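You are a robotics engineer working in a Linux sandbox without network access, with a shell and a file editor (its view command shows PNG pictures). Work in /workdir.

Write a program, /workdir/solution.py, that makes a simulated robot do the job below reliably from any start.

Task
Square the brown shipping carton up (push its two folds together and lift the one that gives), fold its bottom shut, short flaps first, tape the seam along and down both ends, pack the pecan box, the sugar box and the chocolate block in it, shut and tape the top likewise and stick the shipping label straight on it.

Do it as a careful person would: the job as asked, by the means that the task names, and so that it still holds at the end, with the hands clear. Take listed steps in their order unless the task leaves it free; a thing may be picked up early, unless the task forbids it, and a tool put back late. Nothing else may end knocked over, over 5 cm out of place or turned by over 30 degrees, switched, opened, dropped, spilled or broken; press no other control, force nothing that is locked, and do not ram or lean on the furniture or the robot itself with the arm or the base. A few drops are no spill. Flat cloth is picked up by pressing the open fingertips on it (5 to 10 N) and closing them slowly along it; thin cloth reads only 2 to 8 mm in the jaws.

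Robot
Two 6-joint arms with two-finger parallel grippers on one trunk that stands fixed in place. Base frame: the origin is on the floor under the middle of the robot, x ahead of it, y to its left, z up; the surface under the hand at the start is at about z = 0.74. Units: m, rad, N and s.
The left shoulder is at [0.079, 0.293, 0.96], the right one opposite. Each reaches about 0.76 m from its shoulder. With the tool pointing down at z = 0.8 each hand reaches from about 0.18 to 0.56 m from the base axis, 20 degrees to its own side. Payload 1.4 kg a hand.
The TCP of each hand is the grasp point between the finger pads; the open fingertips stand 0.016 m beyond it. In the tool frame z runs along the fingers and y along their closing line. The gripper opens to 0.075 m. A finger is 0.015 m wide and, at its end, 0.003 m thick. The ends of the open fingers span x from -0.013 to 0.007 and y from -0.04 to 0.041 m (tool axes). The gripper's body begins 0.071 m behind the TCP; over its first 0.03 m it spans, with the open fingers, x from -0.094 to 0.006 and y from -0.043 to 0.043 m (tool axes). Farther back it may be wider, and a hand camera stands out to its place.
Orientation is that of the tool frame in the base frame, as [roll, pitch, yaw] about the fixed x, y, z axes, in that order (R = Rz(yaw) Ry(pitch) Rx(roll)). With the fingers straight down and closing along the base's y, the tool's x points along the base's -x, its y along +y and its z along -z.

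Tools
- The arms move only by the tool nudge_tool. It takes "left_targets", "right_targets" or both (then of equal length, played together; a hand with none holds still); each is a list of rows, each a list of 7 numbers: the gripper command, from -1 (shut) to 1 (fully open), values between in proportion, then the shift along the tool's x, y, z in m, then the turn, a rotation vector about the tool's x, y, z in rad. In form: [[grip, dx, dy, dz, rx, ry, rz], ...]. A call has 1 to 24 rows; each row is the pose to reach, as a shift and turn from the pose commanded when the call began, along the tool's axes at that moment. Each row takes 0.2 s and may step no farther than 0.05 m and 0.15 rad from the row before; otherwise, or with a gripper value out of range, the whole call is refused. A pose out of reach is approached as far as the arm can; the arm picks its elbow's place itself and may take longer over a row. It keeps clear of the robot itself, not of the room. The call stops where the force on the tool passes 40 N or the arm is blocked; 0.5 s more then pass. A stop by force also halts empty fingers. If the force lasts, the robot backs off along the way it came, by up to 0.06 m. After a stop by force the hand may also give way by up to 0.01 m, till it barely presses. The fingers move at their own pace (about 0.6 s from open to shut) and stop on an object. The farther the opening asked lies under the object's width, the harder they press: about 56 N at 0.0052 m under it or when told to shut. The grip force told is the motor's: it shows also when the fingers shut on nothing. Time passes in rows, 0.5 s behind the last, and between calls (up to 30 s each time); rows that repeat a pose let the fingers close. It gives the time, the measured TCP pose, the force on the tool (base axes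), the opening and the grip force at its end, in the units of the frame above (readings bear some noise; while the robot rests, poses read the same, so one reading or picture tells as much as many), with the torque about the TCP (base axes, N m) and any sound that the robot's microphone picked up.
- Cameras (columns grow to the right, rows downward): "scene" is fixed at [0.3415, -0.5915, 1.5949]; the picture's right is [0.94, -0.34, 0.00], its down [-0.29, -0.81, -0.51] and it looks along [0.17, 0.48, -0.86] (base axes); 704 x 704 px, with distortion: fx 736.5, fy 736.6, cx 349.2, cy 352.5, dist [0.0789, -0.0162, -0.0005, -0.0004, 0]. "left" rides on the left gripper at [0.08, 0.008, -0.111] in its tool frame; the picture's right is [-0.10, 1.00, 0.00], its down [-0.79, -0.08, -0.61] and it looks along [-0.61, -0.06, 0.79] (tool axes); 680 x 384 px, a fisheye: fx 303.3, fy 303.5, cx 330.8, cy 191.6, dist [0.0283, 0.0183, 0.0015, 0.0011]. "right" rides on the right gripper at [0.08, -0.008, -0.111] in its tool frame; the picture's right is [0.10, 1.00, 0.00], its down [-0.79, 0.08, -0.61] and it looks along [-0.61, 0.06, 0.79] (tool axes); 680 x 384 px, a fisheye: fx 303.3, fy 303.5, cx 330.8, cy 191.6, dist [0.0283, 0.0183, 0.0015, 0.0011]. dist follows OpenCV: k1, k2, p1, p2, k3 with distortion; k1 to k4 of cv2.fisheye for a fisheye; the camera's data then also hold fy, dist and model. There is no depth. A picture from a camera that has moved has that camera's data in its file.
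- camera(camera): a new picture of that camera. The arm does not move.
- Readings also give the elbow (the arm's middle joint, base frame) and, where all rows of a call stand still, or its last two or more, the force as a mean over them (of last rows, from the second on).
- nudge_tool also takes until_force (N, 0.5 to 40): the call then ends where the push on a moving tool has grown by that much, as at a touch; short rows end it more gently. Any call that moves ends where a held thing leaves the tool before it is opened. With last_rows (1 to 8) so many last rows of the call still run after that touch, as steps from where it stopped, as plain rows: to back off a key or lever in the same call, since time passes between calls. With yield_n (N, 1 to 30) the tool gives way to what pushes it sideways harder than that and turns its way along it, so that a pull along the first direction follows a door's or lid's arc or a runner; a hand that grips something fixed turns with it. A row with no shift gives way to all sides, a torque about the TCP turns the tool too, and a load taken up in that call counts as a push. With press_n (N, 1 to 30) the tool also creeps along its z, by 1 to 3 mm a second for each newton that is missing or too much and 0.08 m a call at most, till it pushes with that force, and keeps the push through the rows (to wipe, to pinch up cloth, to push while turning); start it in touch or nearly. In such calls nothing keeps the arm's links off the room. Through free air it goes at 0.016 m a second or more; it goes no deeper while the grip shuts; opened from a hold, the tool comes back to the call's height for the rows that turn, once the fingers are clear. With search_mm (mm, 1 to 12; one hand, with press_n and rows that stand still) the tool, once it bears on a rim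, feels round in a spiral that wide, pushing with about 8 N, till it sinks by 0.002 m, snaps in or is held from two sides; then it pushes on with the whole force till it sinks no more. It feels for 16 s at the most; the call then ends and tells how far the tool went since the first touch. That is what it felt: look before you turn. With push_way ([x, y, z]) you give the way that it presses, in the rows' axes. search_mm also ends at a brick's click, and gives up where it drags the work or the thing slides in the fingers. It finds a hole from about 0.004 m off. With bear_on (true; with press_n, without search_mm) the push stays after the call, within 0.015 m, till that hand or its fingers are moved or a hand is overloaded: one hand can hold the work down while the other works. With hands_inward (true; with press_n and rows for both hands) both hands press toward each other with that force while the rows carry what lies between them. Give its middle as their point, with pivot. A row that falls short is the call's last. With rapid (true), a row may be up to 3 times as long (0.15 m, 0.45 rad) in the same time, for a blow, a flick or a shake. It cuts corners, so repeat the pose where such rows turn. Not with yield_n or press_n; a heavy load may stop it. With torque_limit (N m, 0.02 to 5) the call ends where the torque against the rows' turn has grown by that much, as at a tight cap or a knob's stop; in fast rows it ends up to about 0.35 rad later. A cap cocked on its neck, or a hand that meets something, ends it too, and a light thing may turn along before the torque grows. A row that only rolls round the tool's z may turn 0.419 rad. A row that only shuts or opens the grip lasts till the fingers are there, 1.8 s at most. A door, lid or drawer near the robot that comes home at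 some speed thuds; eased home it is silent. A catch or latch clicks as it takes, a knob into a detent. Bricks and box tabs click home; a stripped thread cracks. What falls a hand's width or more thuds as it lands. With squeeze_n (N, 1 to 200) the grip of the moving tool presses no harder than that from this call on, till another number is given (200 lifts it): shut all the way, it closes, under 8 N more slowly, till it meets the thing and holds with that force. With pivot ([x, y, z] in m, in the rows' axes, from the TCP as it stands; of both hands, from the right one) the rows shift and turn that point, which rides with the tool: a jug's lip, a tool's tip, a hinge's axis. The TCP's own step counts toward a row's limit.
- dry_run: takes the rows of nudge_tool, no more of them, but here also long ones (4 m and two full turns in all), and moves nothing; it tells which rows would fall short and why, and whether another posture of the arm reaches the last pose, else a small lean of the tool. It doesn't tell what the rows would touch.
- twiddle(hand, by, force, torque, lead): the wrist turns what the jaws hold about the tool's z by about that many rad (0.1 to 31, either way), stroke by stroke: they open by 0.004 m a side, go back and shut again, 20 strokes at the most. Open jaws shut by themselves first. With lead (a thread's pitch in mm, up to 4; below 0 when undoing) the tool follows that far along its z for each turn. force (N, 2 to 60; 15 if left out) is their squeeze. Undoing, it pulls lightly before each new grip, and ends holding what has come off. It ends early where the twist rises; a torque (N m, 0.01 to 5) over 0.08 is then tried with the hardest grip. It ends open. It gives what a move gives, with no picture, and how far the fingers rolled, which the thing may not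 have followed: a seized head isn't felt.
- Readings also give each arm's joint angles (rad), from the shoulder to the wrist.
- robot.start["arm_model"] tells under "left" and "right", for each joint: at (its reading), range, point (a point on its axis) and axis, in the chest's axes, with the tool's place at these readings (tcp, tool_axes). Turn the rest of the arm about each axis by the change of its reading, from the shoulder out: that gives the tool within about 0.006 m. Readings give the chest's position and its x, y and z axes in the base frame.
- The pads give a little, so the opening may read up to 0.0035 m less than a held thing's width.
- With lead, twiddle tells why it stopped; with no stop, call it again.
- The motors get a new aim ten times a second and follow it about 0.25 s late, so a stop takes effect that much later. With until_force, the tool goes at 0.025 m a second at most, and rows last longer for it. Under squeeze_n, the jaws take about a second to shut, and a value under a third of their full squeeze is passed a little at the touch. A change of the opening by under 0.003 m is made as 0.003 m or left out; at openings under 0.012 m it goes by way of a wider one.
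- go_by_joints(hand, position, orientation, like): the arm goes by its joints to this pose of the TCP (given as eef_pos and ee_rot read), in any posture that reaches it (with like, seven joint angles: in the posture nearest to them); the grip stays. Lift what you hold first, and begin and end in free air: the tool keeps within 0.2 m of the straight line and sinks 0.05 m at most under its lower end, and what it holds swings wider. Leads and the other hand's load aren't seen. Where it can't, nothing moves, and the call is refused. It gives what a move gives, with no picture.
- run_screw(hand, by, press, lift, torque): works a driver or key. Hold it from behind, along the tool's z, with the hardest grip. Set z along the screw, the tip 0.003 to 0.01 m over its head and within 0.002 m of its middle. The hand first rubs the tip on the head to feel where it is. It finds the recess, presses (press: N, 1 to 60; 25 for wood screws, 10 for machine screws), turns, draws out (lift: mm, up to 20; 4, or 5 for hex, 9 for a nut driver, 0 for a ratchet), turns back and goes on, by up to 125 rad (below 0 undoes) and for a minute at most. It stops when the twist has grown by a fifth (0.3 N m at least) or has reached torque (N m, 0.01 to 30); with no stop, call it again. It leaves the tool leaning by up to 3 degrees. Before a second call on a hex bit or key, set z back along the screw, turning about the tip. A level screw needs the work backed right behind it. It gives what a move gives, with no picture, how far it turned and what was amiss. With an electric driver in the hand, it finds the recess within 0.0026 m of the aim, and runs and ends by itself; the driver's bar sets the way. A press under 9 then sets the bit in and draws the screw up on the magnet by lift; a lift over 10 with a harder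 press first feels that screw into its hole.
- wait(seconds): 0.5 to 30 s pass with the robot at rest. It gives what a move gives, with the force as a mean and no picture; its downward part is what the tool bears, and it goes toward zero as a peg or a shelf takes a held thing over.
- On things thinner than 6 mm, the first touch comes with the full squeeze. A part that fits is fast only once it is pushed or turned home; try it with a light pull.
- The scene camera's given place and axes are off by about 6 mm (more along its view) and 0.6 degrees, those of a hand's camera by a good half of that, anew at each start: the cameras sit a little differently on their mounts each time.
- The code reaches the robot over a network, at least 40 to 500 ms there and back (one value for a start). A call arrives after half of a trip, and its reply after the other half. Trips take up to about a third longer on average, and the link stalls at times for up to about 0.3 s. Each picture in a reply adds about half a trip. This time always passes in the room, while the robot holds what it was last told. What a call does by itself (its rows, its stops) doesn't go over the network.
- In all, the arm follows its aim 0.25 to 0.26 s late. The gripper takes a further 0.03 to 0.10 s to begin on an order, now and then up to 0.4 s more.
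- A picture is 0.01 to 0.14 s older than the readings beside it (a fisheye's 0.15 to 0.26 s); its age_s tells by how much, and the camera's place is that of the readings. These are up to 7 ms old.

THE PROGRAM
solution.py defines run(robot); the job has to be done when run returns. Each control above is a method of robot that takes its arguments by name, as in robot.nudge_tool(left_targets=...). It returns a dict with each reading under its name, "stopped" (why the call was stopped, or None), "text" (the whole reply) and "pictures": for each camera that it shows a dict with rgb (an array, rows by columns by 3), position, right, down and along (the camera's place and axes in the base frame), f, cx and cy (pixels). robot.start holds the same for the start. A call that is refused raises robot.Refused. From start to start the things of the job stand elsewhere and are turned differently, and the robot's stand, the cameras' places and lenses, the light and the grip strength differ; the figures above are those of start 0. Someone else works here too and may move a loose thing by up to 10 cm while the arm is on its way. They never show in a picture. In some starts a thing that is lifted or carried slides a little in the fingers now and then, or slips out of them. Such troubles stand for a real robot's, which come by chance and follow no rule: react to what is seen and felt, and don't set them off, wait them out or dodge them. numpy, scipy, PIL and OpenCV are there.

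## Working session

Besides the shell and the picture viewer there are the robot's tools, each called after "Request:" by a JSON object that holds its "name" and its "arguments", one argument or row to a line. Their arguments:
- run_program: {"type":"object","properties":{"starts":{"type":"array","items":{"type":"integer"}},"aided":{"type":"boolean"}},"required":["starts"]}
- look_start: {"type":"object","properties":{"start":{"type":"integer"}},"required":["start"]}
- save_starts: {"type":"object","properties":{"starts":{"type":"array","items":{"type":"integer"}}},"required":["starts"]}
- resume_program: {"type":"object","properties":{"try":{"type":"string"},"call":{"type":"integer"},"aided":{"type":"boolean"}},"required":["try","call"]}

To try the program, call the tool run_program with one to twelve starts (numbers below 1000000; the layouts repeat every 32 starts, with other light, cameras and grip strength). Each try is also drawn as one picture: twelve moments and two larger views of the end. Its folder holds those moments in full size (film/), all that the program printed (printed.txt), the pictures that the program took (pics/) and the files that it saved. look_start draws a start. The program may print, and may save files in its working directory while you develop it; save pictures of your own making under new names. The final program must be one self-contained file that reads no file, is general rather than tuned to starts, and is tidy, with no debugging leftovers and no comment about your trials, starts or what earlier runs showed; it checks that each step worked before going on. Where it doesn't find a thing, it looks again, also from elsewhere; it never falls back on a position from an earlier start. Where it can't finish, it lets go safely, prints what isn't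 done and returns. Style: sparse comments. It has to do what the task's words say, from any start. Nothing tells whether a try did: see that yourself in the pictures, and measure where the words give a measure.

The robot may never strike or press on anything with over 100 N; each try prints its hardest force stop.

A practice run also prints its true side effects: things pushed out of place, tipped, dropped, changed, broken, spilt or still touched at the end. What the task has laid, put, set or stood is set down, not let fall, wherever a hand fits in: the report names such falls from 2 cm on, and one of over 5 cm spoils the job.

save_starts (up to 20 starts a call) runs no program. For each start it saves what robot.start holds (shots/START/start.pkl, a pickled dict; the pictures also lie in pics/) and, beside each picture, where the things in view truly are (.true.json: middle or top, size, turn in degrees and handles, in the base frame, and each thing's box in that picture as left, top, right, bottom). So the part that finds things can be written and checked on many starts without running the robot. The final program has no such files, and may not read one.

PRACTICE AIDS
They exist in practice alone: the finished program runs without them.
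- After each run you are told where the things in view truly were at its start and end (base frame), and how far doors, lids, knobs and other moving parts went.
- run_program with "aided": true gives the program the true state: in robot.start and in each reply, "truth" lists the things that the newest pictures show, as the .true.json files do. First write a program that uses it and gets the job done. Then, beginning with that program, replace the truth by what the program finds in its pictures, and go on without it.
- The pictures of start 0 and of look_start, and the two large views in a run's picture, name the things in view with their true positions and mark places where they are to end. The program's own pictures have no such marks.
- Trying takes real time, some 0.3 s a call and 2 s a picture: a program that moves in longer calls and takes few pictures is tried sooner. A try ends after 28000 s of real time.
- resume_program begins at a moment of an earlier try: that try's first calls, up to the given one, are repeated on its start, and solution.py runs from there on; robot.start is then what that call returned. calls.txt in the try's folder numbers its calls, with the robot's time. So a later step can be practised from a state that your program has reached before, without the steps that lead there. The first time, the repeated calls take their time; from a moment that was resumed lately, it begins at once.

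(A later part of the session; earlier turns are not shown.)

```bash
cd /workdir/dev; cat kin.py cam.py mot.py
```

```text
import pickle, time
import numpy as np
import cv2
from scipy.spatial.transform import Rotation as Rot
np.set_printoptions(precision=4, suppress=True, linewidth=200)

X, Y, Z = np.eye(3)
rad, deg = np.radians, np.degrees
def vec(*a): return np.array(a, float)
def rpy(r): return Rot.from_euler('xyz', r).as_matrix()
def to_rpy(R): return Rot.from_matrix(R).as_euler('xyz')
def rotv(v): return Rot.from_rotvec(np.asarray(v, float)).as_matrix()
def logr(R): return Rot.from_matrix(R).as_rotvec()
def unit(v):
    v = np.asarray(v, float); return v / np.linalg.norm(v)
def frame(z, x):
    z = unit(z); x = np.asarray(x, float); x = unit(x - z * (x @ z))
    return np.column_stack([x, np.cross(z, x), z])
def Rz(d): return rotv(Z * rad(d))
def Ry(d): return rotv(Y * rad(d))
def Rx(d): return rotv(X * rad(d))
DOWN = frame([0, 0, -1], [-1, 0, 0])
SIDE = {'left': 1, 'right': -1}
LO = vec(-2.583, -1.536, 0.035, -1.536, 0.035, -2.059)
HI = vec(3.019, 2.059, 3.054, 1.536, 3.107, 2.059)

def ik(h, p, R):
    """Joint angles for a tool pose, and the least distance to a joint limit (below 0: out of reach)."""
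    s = SIDE[h]
    w = p - 0.1663 * R[:, 2] - 0.044 * R[:, 0] - vec(0.06, 0.3 * s, 0.96)
    az = np.arctan2(w[1], w[0])
    e, n = vec(np.cos(az), np.sin(az), 0), vec(-np.sin(az), np.cos(az), 0)
    z = R[:, 2]
    pitch = np.arctan2(z @ e, z[2]) % (2 * np.pi)
    q5 = np.arccos(np.clip(-s * (z @ n), -1, 1))
    a = w @ e - 0.02 - 0.074 * np.sin(pitch)
    b = w[2] - 0.074 * np.cos(pitch)
    l1, l2, off = 0.264, np.hypot(0.06, 0.245), np.arctan2(0.06, 0.245)
    c = (a * a + b * b - l1 * l1 - l2 * l2) / (2 * l1 * l2)
    bend = np.arccos(np.clip(c, -1, 1))
    q2 = np.arctan2(a, b) - np.arctan2(l2 * np.sin(bend), l1 + l2 * np.cos(bend))
    q3 = bend + off
    q4 = pitch - q2 - q3
    x0 = np.cos(pitch) * e - np.sin(pitch) * Z
    q6 = -s * np.arctan2(R[:, 0] @ np.cross(z, x0), R[:, 0] @ x0)
    q = vec(-s * az, q2, q3, q4, q5, q6)
    margin = min((q - LO).min(), (HI - q).min(), bend - 0.15 if c < 1 else (1 - c) * 3 - 0.15)
    return q, margin

def links(h, q):
    s = SIDE[h]; az = -s * q[0]
    e = vec(np.cos(az), np.sin(az), 0)
    d = lambda t: np.sin(t) * e + np.cos(t) * Z
    sh = vec(0.06, 0.3 * s, 0.96) + 0.02 * e
    el = sh + 0.264 * d(q[1])
    j4 = el + 0.245 * d(q[1] + q[2]) - 0.06 * d(q[1] + q[2] + np.pi / 2)
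    return sh, el, j4, j4 + 0.074 * d(q[1] + q[2] + q[3])

STIFF = vec(80, 80, 80, 10, 10, 10)

def fk(h, q):
    s = SIDE[h]
    R = rotv(Z * -s * q[0]) @ rotv(Y * (q[1] + q[2] + q[3])) @ rotv(X * s * (np.pi / 2 - q[4])) @ rotv(Z * -s * q[5])
    return links(h, q)[3] + 0.1663 * R[:, 2] + 0.044 * R[:, 0], R

def axes(h, q):
    s = SIDE[h]
    sh, el, j4, w = links(h, q)
    A = rotv(Z * -s * q[0]); B = A @ rotv(Y * (q[1] + q[2] + q[3]))
    z = B @ rotv(X * s * (np.pi / 2 - q[4])) @ Z
    return np.array([vec(0.06, 0.3 * s, 0.96), sh, el, j4, w, w]), np.array([-s * Z, A @ Y, A @ Y, A @ Y, -s * B @ X, -s * z])

def torques(h, q, point, force):
    P, A = axes(h, q)
    return np.einsum('ij,ij->i', A, np.cross(point - P, force))

def loaded(h, p, R, *loads):
    """The pose to command so that the soft arm rests at (p, R) while it exerts these (point, force) loads."""
    q = ik(h, p, R)[0]
    return fk(h, q + sum(torques(h, q, a, f) for a, f in loads) / STIFF)

class Cam:
    def __init__(self, pic):
        self.rgb = np.asarray(pic['rgb']) if 'rgb' in pic else None
        self.p = np.array(pic['position'], float)
        u, _, v = np.linalg.svd(np.column_stack([pic['right'], pic['down'], pic['along']]))
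        self.R = u @ v
        self.f = vec(pic['f'], pic.get('fy', pic['f']))
        self.c = vec(pic['cx'], pic['cy'])
        self.k = np.array(pic.get('dist', [0] * 5), float)
        self.fisheye = pic.get('model') == 'fisheye'

    def project(self, P):
        q = (np.asarray(P, float) - self.p) @ self.R
        k = self.k
        if self.fisheye:
            r = np.maximum(np.hypot(q[..., 0], q[..., 1]), 1e-9)
            t = np.arctan2(r, q[..., 2]); t2 = t * t
            uv = q[..., :2] * (t * (1 + t2 * (k[0] + t2 * (k[1] + t2 * (k[2] + t2 * k[3])))) / r)[..., None]
        else:
            x, y = np.moveaxis(np.clip(q[..., :2] / np.maximum(q[..., 2:], 1e-3), -1.2, 1.2), -1, 0)
            r2 = x * x + y * y
            g = 1 + r2 * (k[0] + r2 * (k[1] + r2 * k[4]))
            uv = np.stack([x * g + 2 * k[2] * x * y + k[3] * (r2 + 2 * x * x), y * g + k[2] * (r2 + 2 * y * y) + 2 * k[3] * x * y], -1)
        return uv * self.f + self.c

    def rays(self, uv):
        m = (np.asarray(uv, float) - self.c) / self.f
        k = self.k
        if self.fisheye:
            r = np.maximum(np.linalg.norm(m, axis=-1), 1e-9); t = r.copy()
            for _ in range(12):
                t2 = t * t
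                t = r / (1 + t2 * (k[0] + t2 * (k[1] + t2 * (k[2] + t2 * k[3]))))
            d = np.concatenate([m * (np.sin(t) / r)[..., None], np.cos(t)[..., None]], -1)
        else:
            K = np.array([[self.f[0], 0, self.c[0]], [0, self.f[1], self.c[1]], [0, 0, 1]])
            n = cv2.undistortPoints(np.asarray(uv, float).reshape(-1, 1, 2), K, k).reshape(m.shape)
            d = np.concatenate([n, np.ones_like(n[..., :1])], -1)
            d /= np.linalg.norm(d, axis=-1, keepdims=True)
        return d @ self.R.T

    def hit(self, uv, z):
        d = self.rays(uv)
        return self.p + d * ((z - self.p[2]) / np.minimum(d[..., 2:], -1e-6))

    def flat(self, origin, ex, ey, nx, ny, img=None):
        """The picture resampled on a plane: pixel (column i, row j) is origin + i ex + j ey."""
        P = origin + np.arange(nx)[None, :, None] * ex + np.arange(ny)[:, None, None] * ey
        uv = self.project(P).astype(np.float32)
        return cv2.remap(self.rgb if img is None else img, uv[..., 0], uv[..., 1], cv2.INTER_LINEAR)

LOG = []

class Bot:
    def __init__(self, robot):
        self.robot = robot
        self.r = robot.start
        self.cmd = {h: self.pose(h) for h in SIDE}
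        self.grip = {h: float(np.clip(self.r[h + '_width'] / 0.0375 - 1, -1, 1)) for h in SIDE}
        for h in SIDE:
            if self.r[h + '_gripper_force'] > 5: self.grip[h] = -1.0
        self.truth = {}
        self.n = 0
        self.note(robot.start)

    def note(self, r):
        for t in r.get('truth') or []:
            self.truth[t['name'].replace('brown shipping carton', 'c')] = t

    def pose(self, h):
        return np.array(self.r[h + '_eef_pos']), rpy(self.r[h + '_ee_rot'])

    def force(self, h):
        return np.array(self.r.get(h + '_mean force', self.r[h + '_contact_force']))

    def show(self, tag, hands=SIDE):
        s = '#%d %s t=%.0f' % (self.n, tag, self.r['time'])
        for h in hands:
            p, R = self.pose(h)
            s += ' | %s p%s e%s a%s F%s w%.4f' % (h[0], np.round(p, 3), np.round((p - self.cmd[h][0]) * 1000).astype(int), np.round(deg(logr(R @ self.cmd[h][1].T)), 1), np.round(self.force(h), 0), self.r[h + '_width'])
        if self.r.get('stopped'): s += ' STOP ' + str(self.r['stopped'])
        for k in self.r:
            if 'sound' in k or 'hear' in k: s += ' %s:%s' % (k, self.r[k])
        print(s)

    def look(self, cam):
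        r = self.robot.camera(camera=cam); self.n += 1
        self.note(r)
        return r['pictures'][cam]

    def wait(self, s):
        self.r = self.robot.wait(seconds=s); self.n += 1

    def jump(self, h, p, R):
        self.r = self.robot.go_by_joints(hand=h, position=[float(v) for v in p], orientation=[float(v) for v in to_rpy(R)])
        self.n += 1
        self.cmd[h] = (np.array(p, float), R)

    def move(self, left=None, right=None, step=0.03, turn=0.12, hold=0, grip=None, **kw):
        """Runs through the poses (place, axes[, grip]) given for each hand; False if the robot stopped on the way."""
        ways = {h: (w if isinstance(w, list) else [w]) for h, w in (('left', left), ('right', right)) if w is not None}
        self.grip.update(grip or {})
        rows = {h: [] for h in ways}
        at = {h: (*self.cmd[h], self.grip[h]) for h in ways}
        for i in range(max(map(len, ways.values()))):
            to = {h: (*w[min(i, len(w) - 1)], at[h][2])[:3] for h, w in ways.items()}
            spin = {h: logr(to[h][1] @ at[h][1].T) for h in ways}
            n = max(1, *(int(np.ceil(max(np.linalg.norm(to[h][0] - at[h][0]) / step, np.linalg.norm(spin[h]) / turn) - 1e-6)) for h in ways))
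            for h in ways:
                (p, R, g), (p1, _, g1) = at[h], to[h]
                rows[h] += [(p + (p1 - p) * t, rotv(spin[h] * t) @ R, g + (g1 - g) * t) for t in np.arange(1, n + 1) / n]
            at = to
        for h in ways:
            rows[h] += [rows[h][-1]] * hold
            worst = min((ik(h, *r[:2]) for r in rows[h]), key=lambda a: a[1])
            if worst[1] < 0: print('   limit', h, round(worst[1], 3), worst[0])
        total = len(next(iter(rows.values())))
        calls = -(-total // 24)
        for c in range(calls):
            part = {h: rows[h][c * total // calls:(c + 1) * total // calls] for h in ways}
            args = {}
            for h in ways:
                p0, R0 = self.cmd[h]
                args[h + '_targets'] = [[float(np.clip(g, -1, 1)), *map(float, R0.T @ (p - p0)), *map(float, logr(R0.T @ R))] for p, R, g in part[h]]
            self.r = self.robot.nudge_tool(**args, **kw); self.n += 1
            LOG.append(({h: part[h][-1] if h in part else self.cmd[h] for h in SIDE}, {k: v for k, v in self.r.items() if k not in ('pictures', 'truth', 'text')}))
            for h in ways:
                self.cmd[h] = part[h][-1][:2]
                self.grip[h] = part[h][-1][2]
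            short = [v for k, v in self.r.items() if 'out of reach' in k]
            if short: raise RuntimeError(short[0])
            if self.r['stopped']:
                self.cmd = {h: self.pose(h) for h in SIDE}
                return False
        return True

    def go(self, h, *poses, grip=None, **kw):
        return self.move(**{h: list(poses)}, grip=None if grip is None else {h: grip}, **kw)

    def by(self, h, d, **kw):
        return self.go(h, (self.cmd[h][0] + np.asarray(d, float), self.cmd[h][1]), **kw)

    def jaws(self, h, g, **kw):
        return self.go(h, self.cmd[h], grip=g, **kw)

def opening(w): return w / 0.0375 - 1

def tell(b, *cams):
    b.truth = {}
    for c in cams: b.look(c)
    T = b.truth
    s = ' '.join('%s=%.1f' % (''.join(w[0] for w in n.split()[1:]), t['now']) for n, t in T.items() if 'now' in t)
    for n in ('c', 'c inside'):
        if n in T: s += ' %s %s y%s t%s' % (n, T[n].get('centre', T[n].get('top')), T[n]['yaw'], T[n].get('tilt'))
    print('   T:', s)
```

```bash
cd /workdir/dev; cat plan.py aid.py box.py tp.py mk.py
```

```text
TABLE = 0.74

def box(centre, size, R=np.eye(3)):
    return np.asarray(centre, float), np.asarray(R, float), np.asarray(size, float) / 2

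def distance(b, P):
    d = np.abs((P - b[0]) @ b[1]) - b[2]
    return np.linalg.norm(np.maximum(d, 0), axis=-1) + np.minimum(d.max(-1), 0)

def balls(a, b, n, r, r2=None):
    return np.column_stack([np.linspace(a, b, n), np.linspace(r, r if r2 is None else r2, n)])

def hand_balls(width):
    """The gripper as balls (x, y, z, radius) in the tool frame."""
    parts = [balls([-0.044, 0, -0.11], [-0.044, 0, -0.15], 3, 0.03), balls([0, 0, -0.118], [0.08, 0, -0.115], 6, 0.01, 0.019)]
    for s in (-1, 1):
        y = s * width / 2
        parts += [balls([x0, y + s * 0.002, 0.012], [x1, y + s * 0.012, -0.052], 7, 0.005, 0.013)
                  for x0, x1 in ((0.002, -0.005), (-0.004, -0.044), (-0.008, -0.083))]
    parts += [balls([-0.081, y, -0.086], [-0.007, y, -0.086], 5, 0.017) for y in (-0.029, 0, 0.029)]
    return np.vstack(parts)

def arm_balls(h, q, hand):
    p, R = fk(h, q)
    sh, el, j4, w = links(h, q)
    top = unit(np.cross(axes(h, q)[1][1], w - j4))
    rest = [balls(sh, el, 5, 0.05), balls(el, j4, 8, 0.05, 0.04), balls(j4, w, 2, 0.04), balls(w - 0.03 * top, w - 0.065 * top, 2, 0.037)]
    return np.vstack([np.column_stack([p + hand[:, :3] @ R.T, hand[:, 3]]), *rest])

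TRUNK = [box([0, 0, 0.5], [0.12, 0.12, 1.0]), box([0, 0, 0.96], [0.09, 0.4, 0.1])]

def clearance(B, boxes, other=None):
    gap = min((distance(b, B[:, :3]) - B[:, 3]).min() for b in boxes)
    if other is not None:
        gap = min(gap, (np.linalg.norm(B[:, None, :3] - other[None, :, :3], axis=-1) - B[:, None, 3] - other[None, :, 3]).min())
    return gap

def find_way(q0, q1, room, want=0.03):
    """Joint angles to pass from q0 to q1 so that room(q) stays over want, or over what the ends have."""
    weight = vec(0.45, 0.45, 0.35, 0.25, 0.2, 0.1)
    span = lambda a, b: np.linalg.norm((a - b) * weight)
    ends = [(q, room(q) - 0.003) for q in (q0, q1)]
    def ok(q):
        return room(q) > min(want, *(r + 0.15 * span(q, e) for e, r in ends))
    def free(a, b):
        n = int(span(a, b) / 0.015) + 1
        return all(ok(a + (b - a) * k / n) for k in sorted(range(1, n + 1), key=lambda k: -(k & -k)))
    if free(q0, q1): return [q1]
    rng = np.random.default_rng(0)
    trees = [[(q0, None)], [(q1, None)]]
    def trace(t, i): return [] if i is None else trace(t, t[i][1]) + [t[i][0]]
    for k in range(1500):
        a, b = trees[k % 2], trees[1 - k % 2]
        aim = np.clip(q0 + (q1 - q0) * rng.random() + rng.normal(size=6) * 0.45, LO + 0.15, HI - 0.15)
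        i = min(range(len(a)), key=lambda i: span(a[i][0], aim))
        q = a[i][0] + (aim - a[i][0]) * min(1, rng.choice([0.04, 0.15]) / span(a[i][0], aim))
        if q[2] < 0.45 or not free(a[i][0], q): continue
        a.append((q, i))
        j = min(range(len(b)), key=lambda j: span(b[j][0], q))
        if free(q, b[j][0]):
            way = trace(a, len(a) - 1) + trace(b, j)[::-1]
            way = way[::-1] if k % 2 else way
            short, i = [], 0
            while i < len(way) - 1:
                i = next(j for j in range(len(way) - 1, i, -1) if j == i + 1 or free(way[i], way[j]))
                short.append(way[i])
            return short

class Mover(Bot):
    def __init__(self, robot):
        super().__init__(robot)
        self.world = {'table': box([0.75, 0, TABLE - 0.05], [1.2, 2.0, 0.1])}
        self.held = {h: np.zeros((0, 4)) for h in SIDE}

    def shape(self, h, width=None):
        return np.vstack([hand_balls(self.r[h + '_width'] if width is None else width), self.held[h]])

    def room(self, h, skip=(), width=None, alone=False):
        """A function of the joint angles: how far this arm stays from everything else."""
        o = 'left' if h == 'right' else 'right'
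        other = None if alone else arm_balls(o, ik(o, *self.pose(o))[0], self.shape(o))
        hand = self.shape(h, width)
        boxes = [b for n, b in self.world.items() if not n.startswith(skip)]
        def gap(q):
            B = arm_balls(h, q, hand)
            return min(clearance(B, boxes, other), clearance(B[:len(hand)], TRUNK))
        return gap

    def travel(self, h, p, R, want=0.03, step=0.04, turn=0.14):
        q0, (q1, margin) = ik(h, *self.cmd[h])[0], ik(h, p, R)
        if margin < 0: raise RuntimeError('the %s hand cannot reach %s' % (h, p.round(2)))
        room = self.room(h)
        way = find_way(q0, q1, room, want) or find_way(q0, q1, room, want / 3)
        if way is None: raise RuntimeError('no free way for the %s hand' % h)
        poses, last = [], self.cmd[h]
        for a, b in zip([q0] + way, way):
            fine = [fk(h, q) for q in np.linspace(a, b, int(np.abs(b - a).max() / 0.01) + 2)]
            for pose, ahead in zip(fine, fine[1:] + [None]):
                if ahead is None or np.linalg.norm(ahead[0] - last[0]) > step or np.linalg.norm(logr(ahead[1] @ last[1].T)) > turn:
                    poses.append(pose); last = pose
        return self.go(h, *poses, step=0.049, turn=0.149)

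import base64, sys
OUT = []
def say(*a):
    s = ' '.join(str(np.round(x, 3)) if isinstance(x, (np.ndarray, float)) else str(x) for x in a)
    OUT.append(s); print(s)

def true_carton(b, *cams):
    """(centre, axes a w h, wall angle, flap angles) from the aids."""
    b.truth = {}
    for c in cams or ('scene', 'left', 'right'):
        b.look(c)
        T = b.truth
        walls = [n for n in T if n.endswith('wall')]
        if walls and any('flap' in n for n in T) and not cams: break
    if not walls: return None
    h = -unit(T[walls[0]]['axis'])
    a = None
    for n, t in T.items():
        if 'flap' not in n: continue
        s = n.split(); ax = np.array(t['axis']) * (1 if s[2] == 'top' else -1)
        if s[1] in ('front', 'back'): a = ax * (1 if s[1] == 'back' else -1); break
        a = np.cross(ax * (1 if s[1] == 'left' else -1), h) * -1
    a = unit(a - h * (a @ h)); w = np.cross(h, a)
    th = T[walls[0]]['now'] if 'back' not in walls[0] else 180 - T[walls[0]]['now']
    s = -np.cos(rad(th)) * a + np.sin(rad(th)) * w
    off = {'left': 0.11175 * a, 'right': -0.11175 * a, 'back': 0.08175 * s}
    c = np.mean([np.array(T[n]['centre']) - off[n.split()[1]] for n in walls], 0)
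    flaps = {''.join(x[0] for x in n.split()[1:3]): round(t['now']) for n, t in sorted(T.items()) if 'flap' in n}
    return c, np.column_stack([a, w, h]), th, flaps

def report(b, tag, *cams):
    k = true_carton(b, *cams)
    if k is None: say(tag, 'not seen'); return
    c, K, th, fl = b.last_k = k
    say(tag, 'c', c, 'a', K[:, 0].round(2), 'h', K[:, 2].round(2), 'th', round(th), ' '.join('%s%d' % x for x in fl.items() if abs(x[1]) > 1))
    return k

def state(b, tag):
    s = '#%d %s' % (b.n, tag)
    for h in SIDE:
        p, R = b.pose(h)
        s += ' %s%s F%s w%.3f' % (h[0], (p + 0.016 * R[:, 2]).round(3), b.force(h).round(), b.r[h + '_width'])
    say(s + (' STOP ' + b.r['stopped'][:90] if b.r.get('stopped') else ''))

def checkpoint(job, name):
    d = {k: v for k, v in job.__dict__.items() if k not in ('robot', 'r')}
    pickle.dump(d, open('ck_%s.pkl' % name, 'wb'))
    say('CK', name, 'call', job.n)

def harness(job, body):
    if STATE: job.__dict__.update(pickle.loads(base64.b64decode(STATE)))
    try: body(job)
    except Exception:
        import traceback; say(traceback.format_exc()[-700:])
    pickle.dump(LOG, open('log.pkl', 'wb'))
    print(' ' * 3000 + '\n' + '\n'.join(OUT[-40:]))

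def true_world(b, start):
    for n, t in start.items():
        if n in ('pecan box', 'sugar box', 'chocolate block', 'label feeder', 'red tape gun'):
            b.world[n] = box(t['centre'], t['size'], Rz(t['yaw']))

def carton_boxes(b, c, K, lo=0.1355, hi=0.1355):
    b.world['carton'] = box(c + K[:, 2] * (hi - lo) / 2, [0.227, 0.167, lo + hi], K)

def check(b, h, poses, tag='', skip=('carton',), width=None):
    room = b.room(h, skip, width)
    r = [(room(ik(h, *p)[0]), ik(h, *p)[1]) for p in poses]
    say('  chk', tag, h, 'room %.3f margin %.2f' % (min(x[0] for x in r), min(x[1] for x in r)))

import itertools
LENGTH, WIDTH, HEIGHT, FLAP, CARD = 0.22, 0.16, 0.111, 0.08, 0.0035
TIP = vec(0, 0, 0.016)
HEEL = vec(-0.013, 0, 0.016)

def touch(h, point, R, force=(0, 0, 0), at=TIP):
    """The command that brings the tool's point `at` to `point`, pushing with `force`."""
    return loaded(h, point - R @ at, R, (point, np.asarray(force, float)))

class Carton:
    """A squared carton. u runs along the seam to the left, v across it away from the robot."""
    def __init__(self, centre, yaw):
        self.c, self.yaw = np.array(centre, float), yaw
        self.R = Rz(yaw)
        self.v, self.u = self.R[:, 0], self.R[:, 1]
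        self.top = self.c[2] + HEIGHT / 2
        self.angles = {'left': 0, 'right': 0, 'near': 0, 'far': 0}

    def at(self, v, u, z):
        return vec(self.c[0], self.c[1], self.top + z) + v * self.v + u * self.u

    def flap(self, name, angle):
        """Hinge middle, direction from the hinge to the free edge, and outward normal."""
        out, reach, z = {'left': (self.u, LENGTH / 2, -CARD), 'right': (-self.u, LENGTH / 2, -CARD),
                         'far': (self.v, WIDTH / 2, 0), 'near': (-self.v, WIDTH / 2, 0)}[name]
        c, s = np.cos(rad(angle)), np.sin(rad(angle))
        return self.at(0, 0, z) + reach * out, c * Z - s * out, c * out + s * Z

    def plates(self):
        boxes = {}
        for name, angle in self.angles.items():
            hinge, d, n = self.flap(name, angle)
            wide = WIDTH if name in SIDE else LENGTH
            boxes['carton flap ' + name] = box(hinge + d * FLAP / 2, [FLAP, wide, CARD], frame(n, d))
            n = self.flap(name, 0)[2]
            boxes['carton wall ' + name] = box(vec(hinge[0], hinge[1], (hinge[2] + TABLE) / 2), [hinge[2] - TABLE, wide, CARD], frame(n, Z))
        return boxes

def seen(b, tag):
    c, K, th, fl = report(b, tag)
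    a = K[:, 0] * np.sign(K[1, 0])
    return Carton(c, deg(np.arctan2(a[1], a[0])) - 90)

def model(b, k):
    b.world = {n: x for n, x in b.world.items() if not n.startswith('carton')}
    b.world.update(k.plates())

def gaps(b, h, poses, skip=(), width=0.0, tag=''):
    """Least clearance by obstacle, for checking a plan."""
    hand = b.shape(h, width); out = {}
    for pose in poses:
        q, m = ik(h, *pose[:2]); out['margin'] = min(out.get('margin', 9), m)
        B = arm_balls(h, q, hand)
        for n, x in b.world.items():
            if not n.startswith(skip): out[n] = min(out.get(n, 9), clearance(B, [x]))
    print('  gaps', tag, h, {n.replace('carton ', ''): round(float(g), 3) for n, g in out.items() if g < 0.02 or n == 'margin'})

def pinch(k, name, angle, along, lean, roll, depth=0.025, back=0):
    """A pose of the jaws across a flap; lean turns the fingers in the flap's plane."""
    hinge, d, n = k.flap(name, angle)
    side = k.u if name in ('near', 'far') else k.v
    z = -d * np.cos(rad(lean)) + side * np.sin(rad(lean))
    return hinge + (FLAP - depth) * d + along * side - back * z, np.column_stack([np.cross(roll * n, z), roll * n, z])

def margin(h, poses):
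    return min(ik(h, *pose[:2])[1] for pose in poses)

def swivel(b, k, centre, yaw):
    steps = [Carton([*(k.c[:2] + (vec(*centre) - k.c[:2]) * t), k.c[2]], k.yaw + (yaw - k.yaw) * t) for t in np.linspace(0, 1, 5)]
    def plan(h, name, along, lean, flex, roll):
        way = [pinch(s, name, flex, along, lean, roll) for s in steps]
        way = [pinch(k, name, flex, along, lean, roll, back=0.06), *way, pinch(steps[-1], name, flex, along, lean, roll, back=0.06)]
        return min(0.4, margin(h, way)) - abs(flex) * 0.005 - abs(along) - abs(lean) * 0.001, h, way, (name, along, lean, flex, roll)
    m, h, way, o = max((plan(*o) for o in itertools.product(SIDE, ('near', 'far'), (-0.05, 0, 0.05), (-40, -20, 0, 20, 40), (0, -12), (1, -1))), key=lambda r: r[0])
    b.jaws(h, 0.5); b.travel(h, *way[0]); b.go(h, way[1], step=0.015); b.jaws(h, -1)
    say(m, h, o); b.go(h, *way[2:-1], step=0.015, turn=0.1); state(b, 'swung'); report(b, 'swung'); b.jaws(h, 0.5); report(b, 'opened'); b.go(h, way[-1])

def leaning(k, h, pitch, lean):
    """Tool axes with the jaws closing across the seam and the hand leaning out over its own end."""
    s, Q = SIDE[h], k.R @ Ry(-pitch)
    z, y = Q @ vec(0, -s * np.sin(rad(lean)), -np.cos(rad(lean))), s * Q @ X
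    return np.column_stack([np.cross(y, z), y, z])

def fork(k, h, angle, force=0, off=0, pitch=15, gap=0.075, pull=0, out=0):
    hinge, d, n = k.flap(h, angle)
    s = SIDE[h]
    point = hinge + 0.048 * d + (0.002 + off) * n + 0.045 * k.v + s * out * k.u
    finger = vec(np.interp(angle, [45, 70], [-0.005, 0.005]), -s * gap / 2, 0.016)
    R = leaning(k, h, pitch, 36)
    edge = k.flap('far', 0)[0] + 0.07 * Z + s * 0.09 * k.u
    return (*loaded(h, point - R @ finger, R, (point, -force * n), (edge, -pull * s * R[:, 1])), opening(gap))

def two_tips(k, h, angle, force=0, off=0):
    hinge, d, n = k.flap(h, angle)
    R = leaning(k, h, np.interp(angle, [25, 90], [18, 8]), np.interp(angle, [25, 90], [50, 40]))
    return touch(h, hinge + 0.052 * d + (0.002 + off) * n, R, -force * n, vec(np.interp(angle, [10, 50], [-0.013, 0.007]), 0, 0.016))

def poke(k, h, angle, force=0, off=0, v=-0.02):
    s = SIDE[h]; hinge, d, n = k.flap(h, angle)
    R = k.R @ Ry(-15) @ Rx(-s * np.interp(angle, [30, 100], [35, 22])) @ DOWN
    return touch(h, hinge + 0.055 * d + (0.004 + off) * n + v * k.v, R, -force * n)

def tuck(k, h, angle, force=0, off=0):
    hinge, d, n = k.flap(h, angle)
    return touch(h, hinge + 0.043 * d + (0.002 + off) * n + 0.01 * k.v, leaning(k, h, 8, np.interp(angle, [50, 135], [38, 25])), -force * n, vec(0.007, 0, 0.016))

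def shove(k, h, angle, force=0, off=0, u=0, tilt=None, r=0.055, side=0):
    """Shut fingers on this hand's long flap, with the seam running toward the robot."""
    s = SIDE[h]; hinge, d, n = k.flap('far' if h == 'left' else 'near', angle)
    R = k.R @ Rz(-90) @ Rx(-s * (np.interp(angle, [30, 90], [45, 30]) if tilt is None else tilt)) @ Ry(-20) @ DOWN
    return touch(h, hinge + r * d + (0.004 + off) * n + u * k.u, R, -force * n - s * side * k.v)

def span(k, u, force, v=0, z=0.002):
    return touch('left', k.at(v, u, z), k.R @ Rz(-90) @ Ry(-35) @ DOWN, -force * Z, vec(0.007, 0, 0.016))

ROLLER = vec(0.1415, -0.051, 0)
GUN_WEIGHT, GUN_MIDDLE = 4.4, vec(0.029, 0.003, 0)

def gun_grip(flipped, lean, along):
    """The tool's pose in the gun's frame."""
    return vec(along, -0.017, 0.001), frame(vec(np.sin(rad(lean)), 0, -np.cos(rad(lean))), X if flipped else -X)

def gun_tool(g, G, grip, force=(0, 0, 0), weight=GUN_WEIGHT):
    return loaded('right', g + G @ grip[0], G @ grip[1], (g + G @ ROLLER, np.asarray(force, float)), (g + G @ GUN_MIDDLE, weight * Z))

def gun_at(k, roller, beta):
    x = -k.u * np.cos(rad(beta)) - Z * np.sin(rad(beta))
    G = frame(-k.v, x)
    return roller - G @ ROLLER, G

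def gun_balls(grip):
    B = np.vstack([balls([-0.145, -0.017, 0], [-0.03, -0.017, 0], 7, 0.02), balls([0.08, -0.02, 0], ROLLER, 3, 0.028),
                   [[0.037 + 0.03 * np.cos(a), 0.0086 + 0.03 * np.sin(a), 0, 0.029] for a in np.arange(8) * np.pi / 4]])
    return np.column_stack([(B[:, :3] - grip[0]) @ grip[1], B[:, 3]])
END, RIM = LENGTH / 2 + CARD + 0.012, 0.0135
def roller_truth(b,k,tag=''):
    for c in ('scene','left','right'):
        b.truth={}; b.look(c); t=b.truth.get('red tape gun')
        if t: break
    else: return None,None
    g=vec(*t['centre']); d=vec(*t['handles'][0])-g
    beta=deg(np.arctan2(d[2],d@k.u)+np.arctan2(0.017,0.0935)); side=deg(np.arcsin(d@k.v/0.095))
    G=gun_at(k,g,beta)[1]; r=g+G@ROLLER-k.at(0,0,0)-k.v*np.sin(rad(side))*0.14
    say('    true v%.3f u%.3f z%.3f b%.0f s%.0f'%(r@k.v,r@k.u,r[2],beta,side))
    return vec(r@k.v,r@k.u,r[2]),beta
class Taper:
    def __init__(s,b,k):
        s.b,s.k=b,k; s.f=gun_grip(True,10,-0.05); s.S=b.__dict__.setdefault('taper',dict(bias=np.zeros(3),shift=np.zeros(3),spin=np.zeros(3)))
    def now(s):
        p,R=s.b.pose('right'); G=R@s.f[1].T
        return s.k.R.T@(p+G@(ROLLER-s.f[0])-s.k.at(0,0,0))+s.S['bias'],G
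    def pose(s,u,z,beta,fu=0,fz=0):
        k,S=s.k,s.S; r=k.at(*(vec(0,u,z)+S['shift']-S['bias']))
        G=rotv(S['spin'])@gun_at(k,r,beta)[1]
        return gun_tool(r-G@ROLLER,G,s.f,fu*k.u+fz*Z)
    def push(s):
        b=s.b; p,R=b.pose('right'); G=R@s.f[1].T; g=p-G@s.f[0]; q=ik('right',p,R)[0]
        tau=(ik('right',*b.cmd['right'])[0]-q)*STIFF-torques('right',q,g+G@GUN_MIDDLE,GUN_WEIGHT*Z)
        W=1/vec(0.3,0.5,0.5,0.06,0.04,0.04)
        return np.linalg.lstsq(np.column_stack([torques('right',q,g+G@ROLLER,e)*W for e in s.k.R.T]),tau*W,rcond=None)[0]
    def go(s,u,z,beta,fu=0,fz=0,free=(1,1,1),gain=0.5):
        b=s.b; b.go('right',s.pose(u,z,beta,fu,fz),step=0.012,turn=0.06)
        r,G=s.now(); e=vec(0,u,z)-r; w=logr(gun_at(s.k,r,beta)[1]@G.T)
        s.S['shift']=np.clip(s.S['shift']+gain*e*free,-0.015,0.015); s.S['spin']=np.clip(s.S['spin']+gain*w,-0.05,0.05)
        say('%.3f %.3f %d'%(u,z,beta),(fu,fz),'e',(-e*1000).round().astype(int),'F',s.push().round(1),b.r.get('heard') or '',b.r['stopped'] or '')
        if np.abs(e).max()>0.03: raise RuntimeError('off')
        return r
import sys,glob,base64,pickle
# usage: mk.py [run:checkpoint] files...
a=sys.argv[1:]; st=''
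if ':' in a[0]:
    run,ck=a.pop(0).split(':'); d=glob.glob(f'/workdir/runs/{run}*')[0]
    raw=open(f'{d}/ck_{ck}.pkl','rb').read(); st=base64.b64encode(raw).decode()
s=''.join(open(f'/workdir/dev/{f}.py').read() for f in ['kin','cam','mot','plan','aid']+a)+f'\nSTATE={st!r}\n'
open('/workdir/solution.py','w').write(s); compile(s,'s','exec')
```

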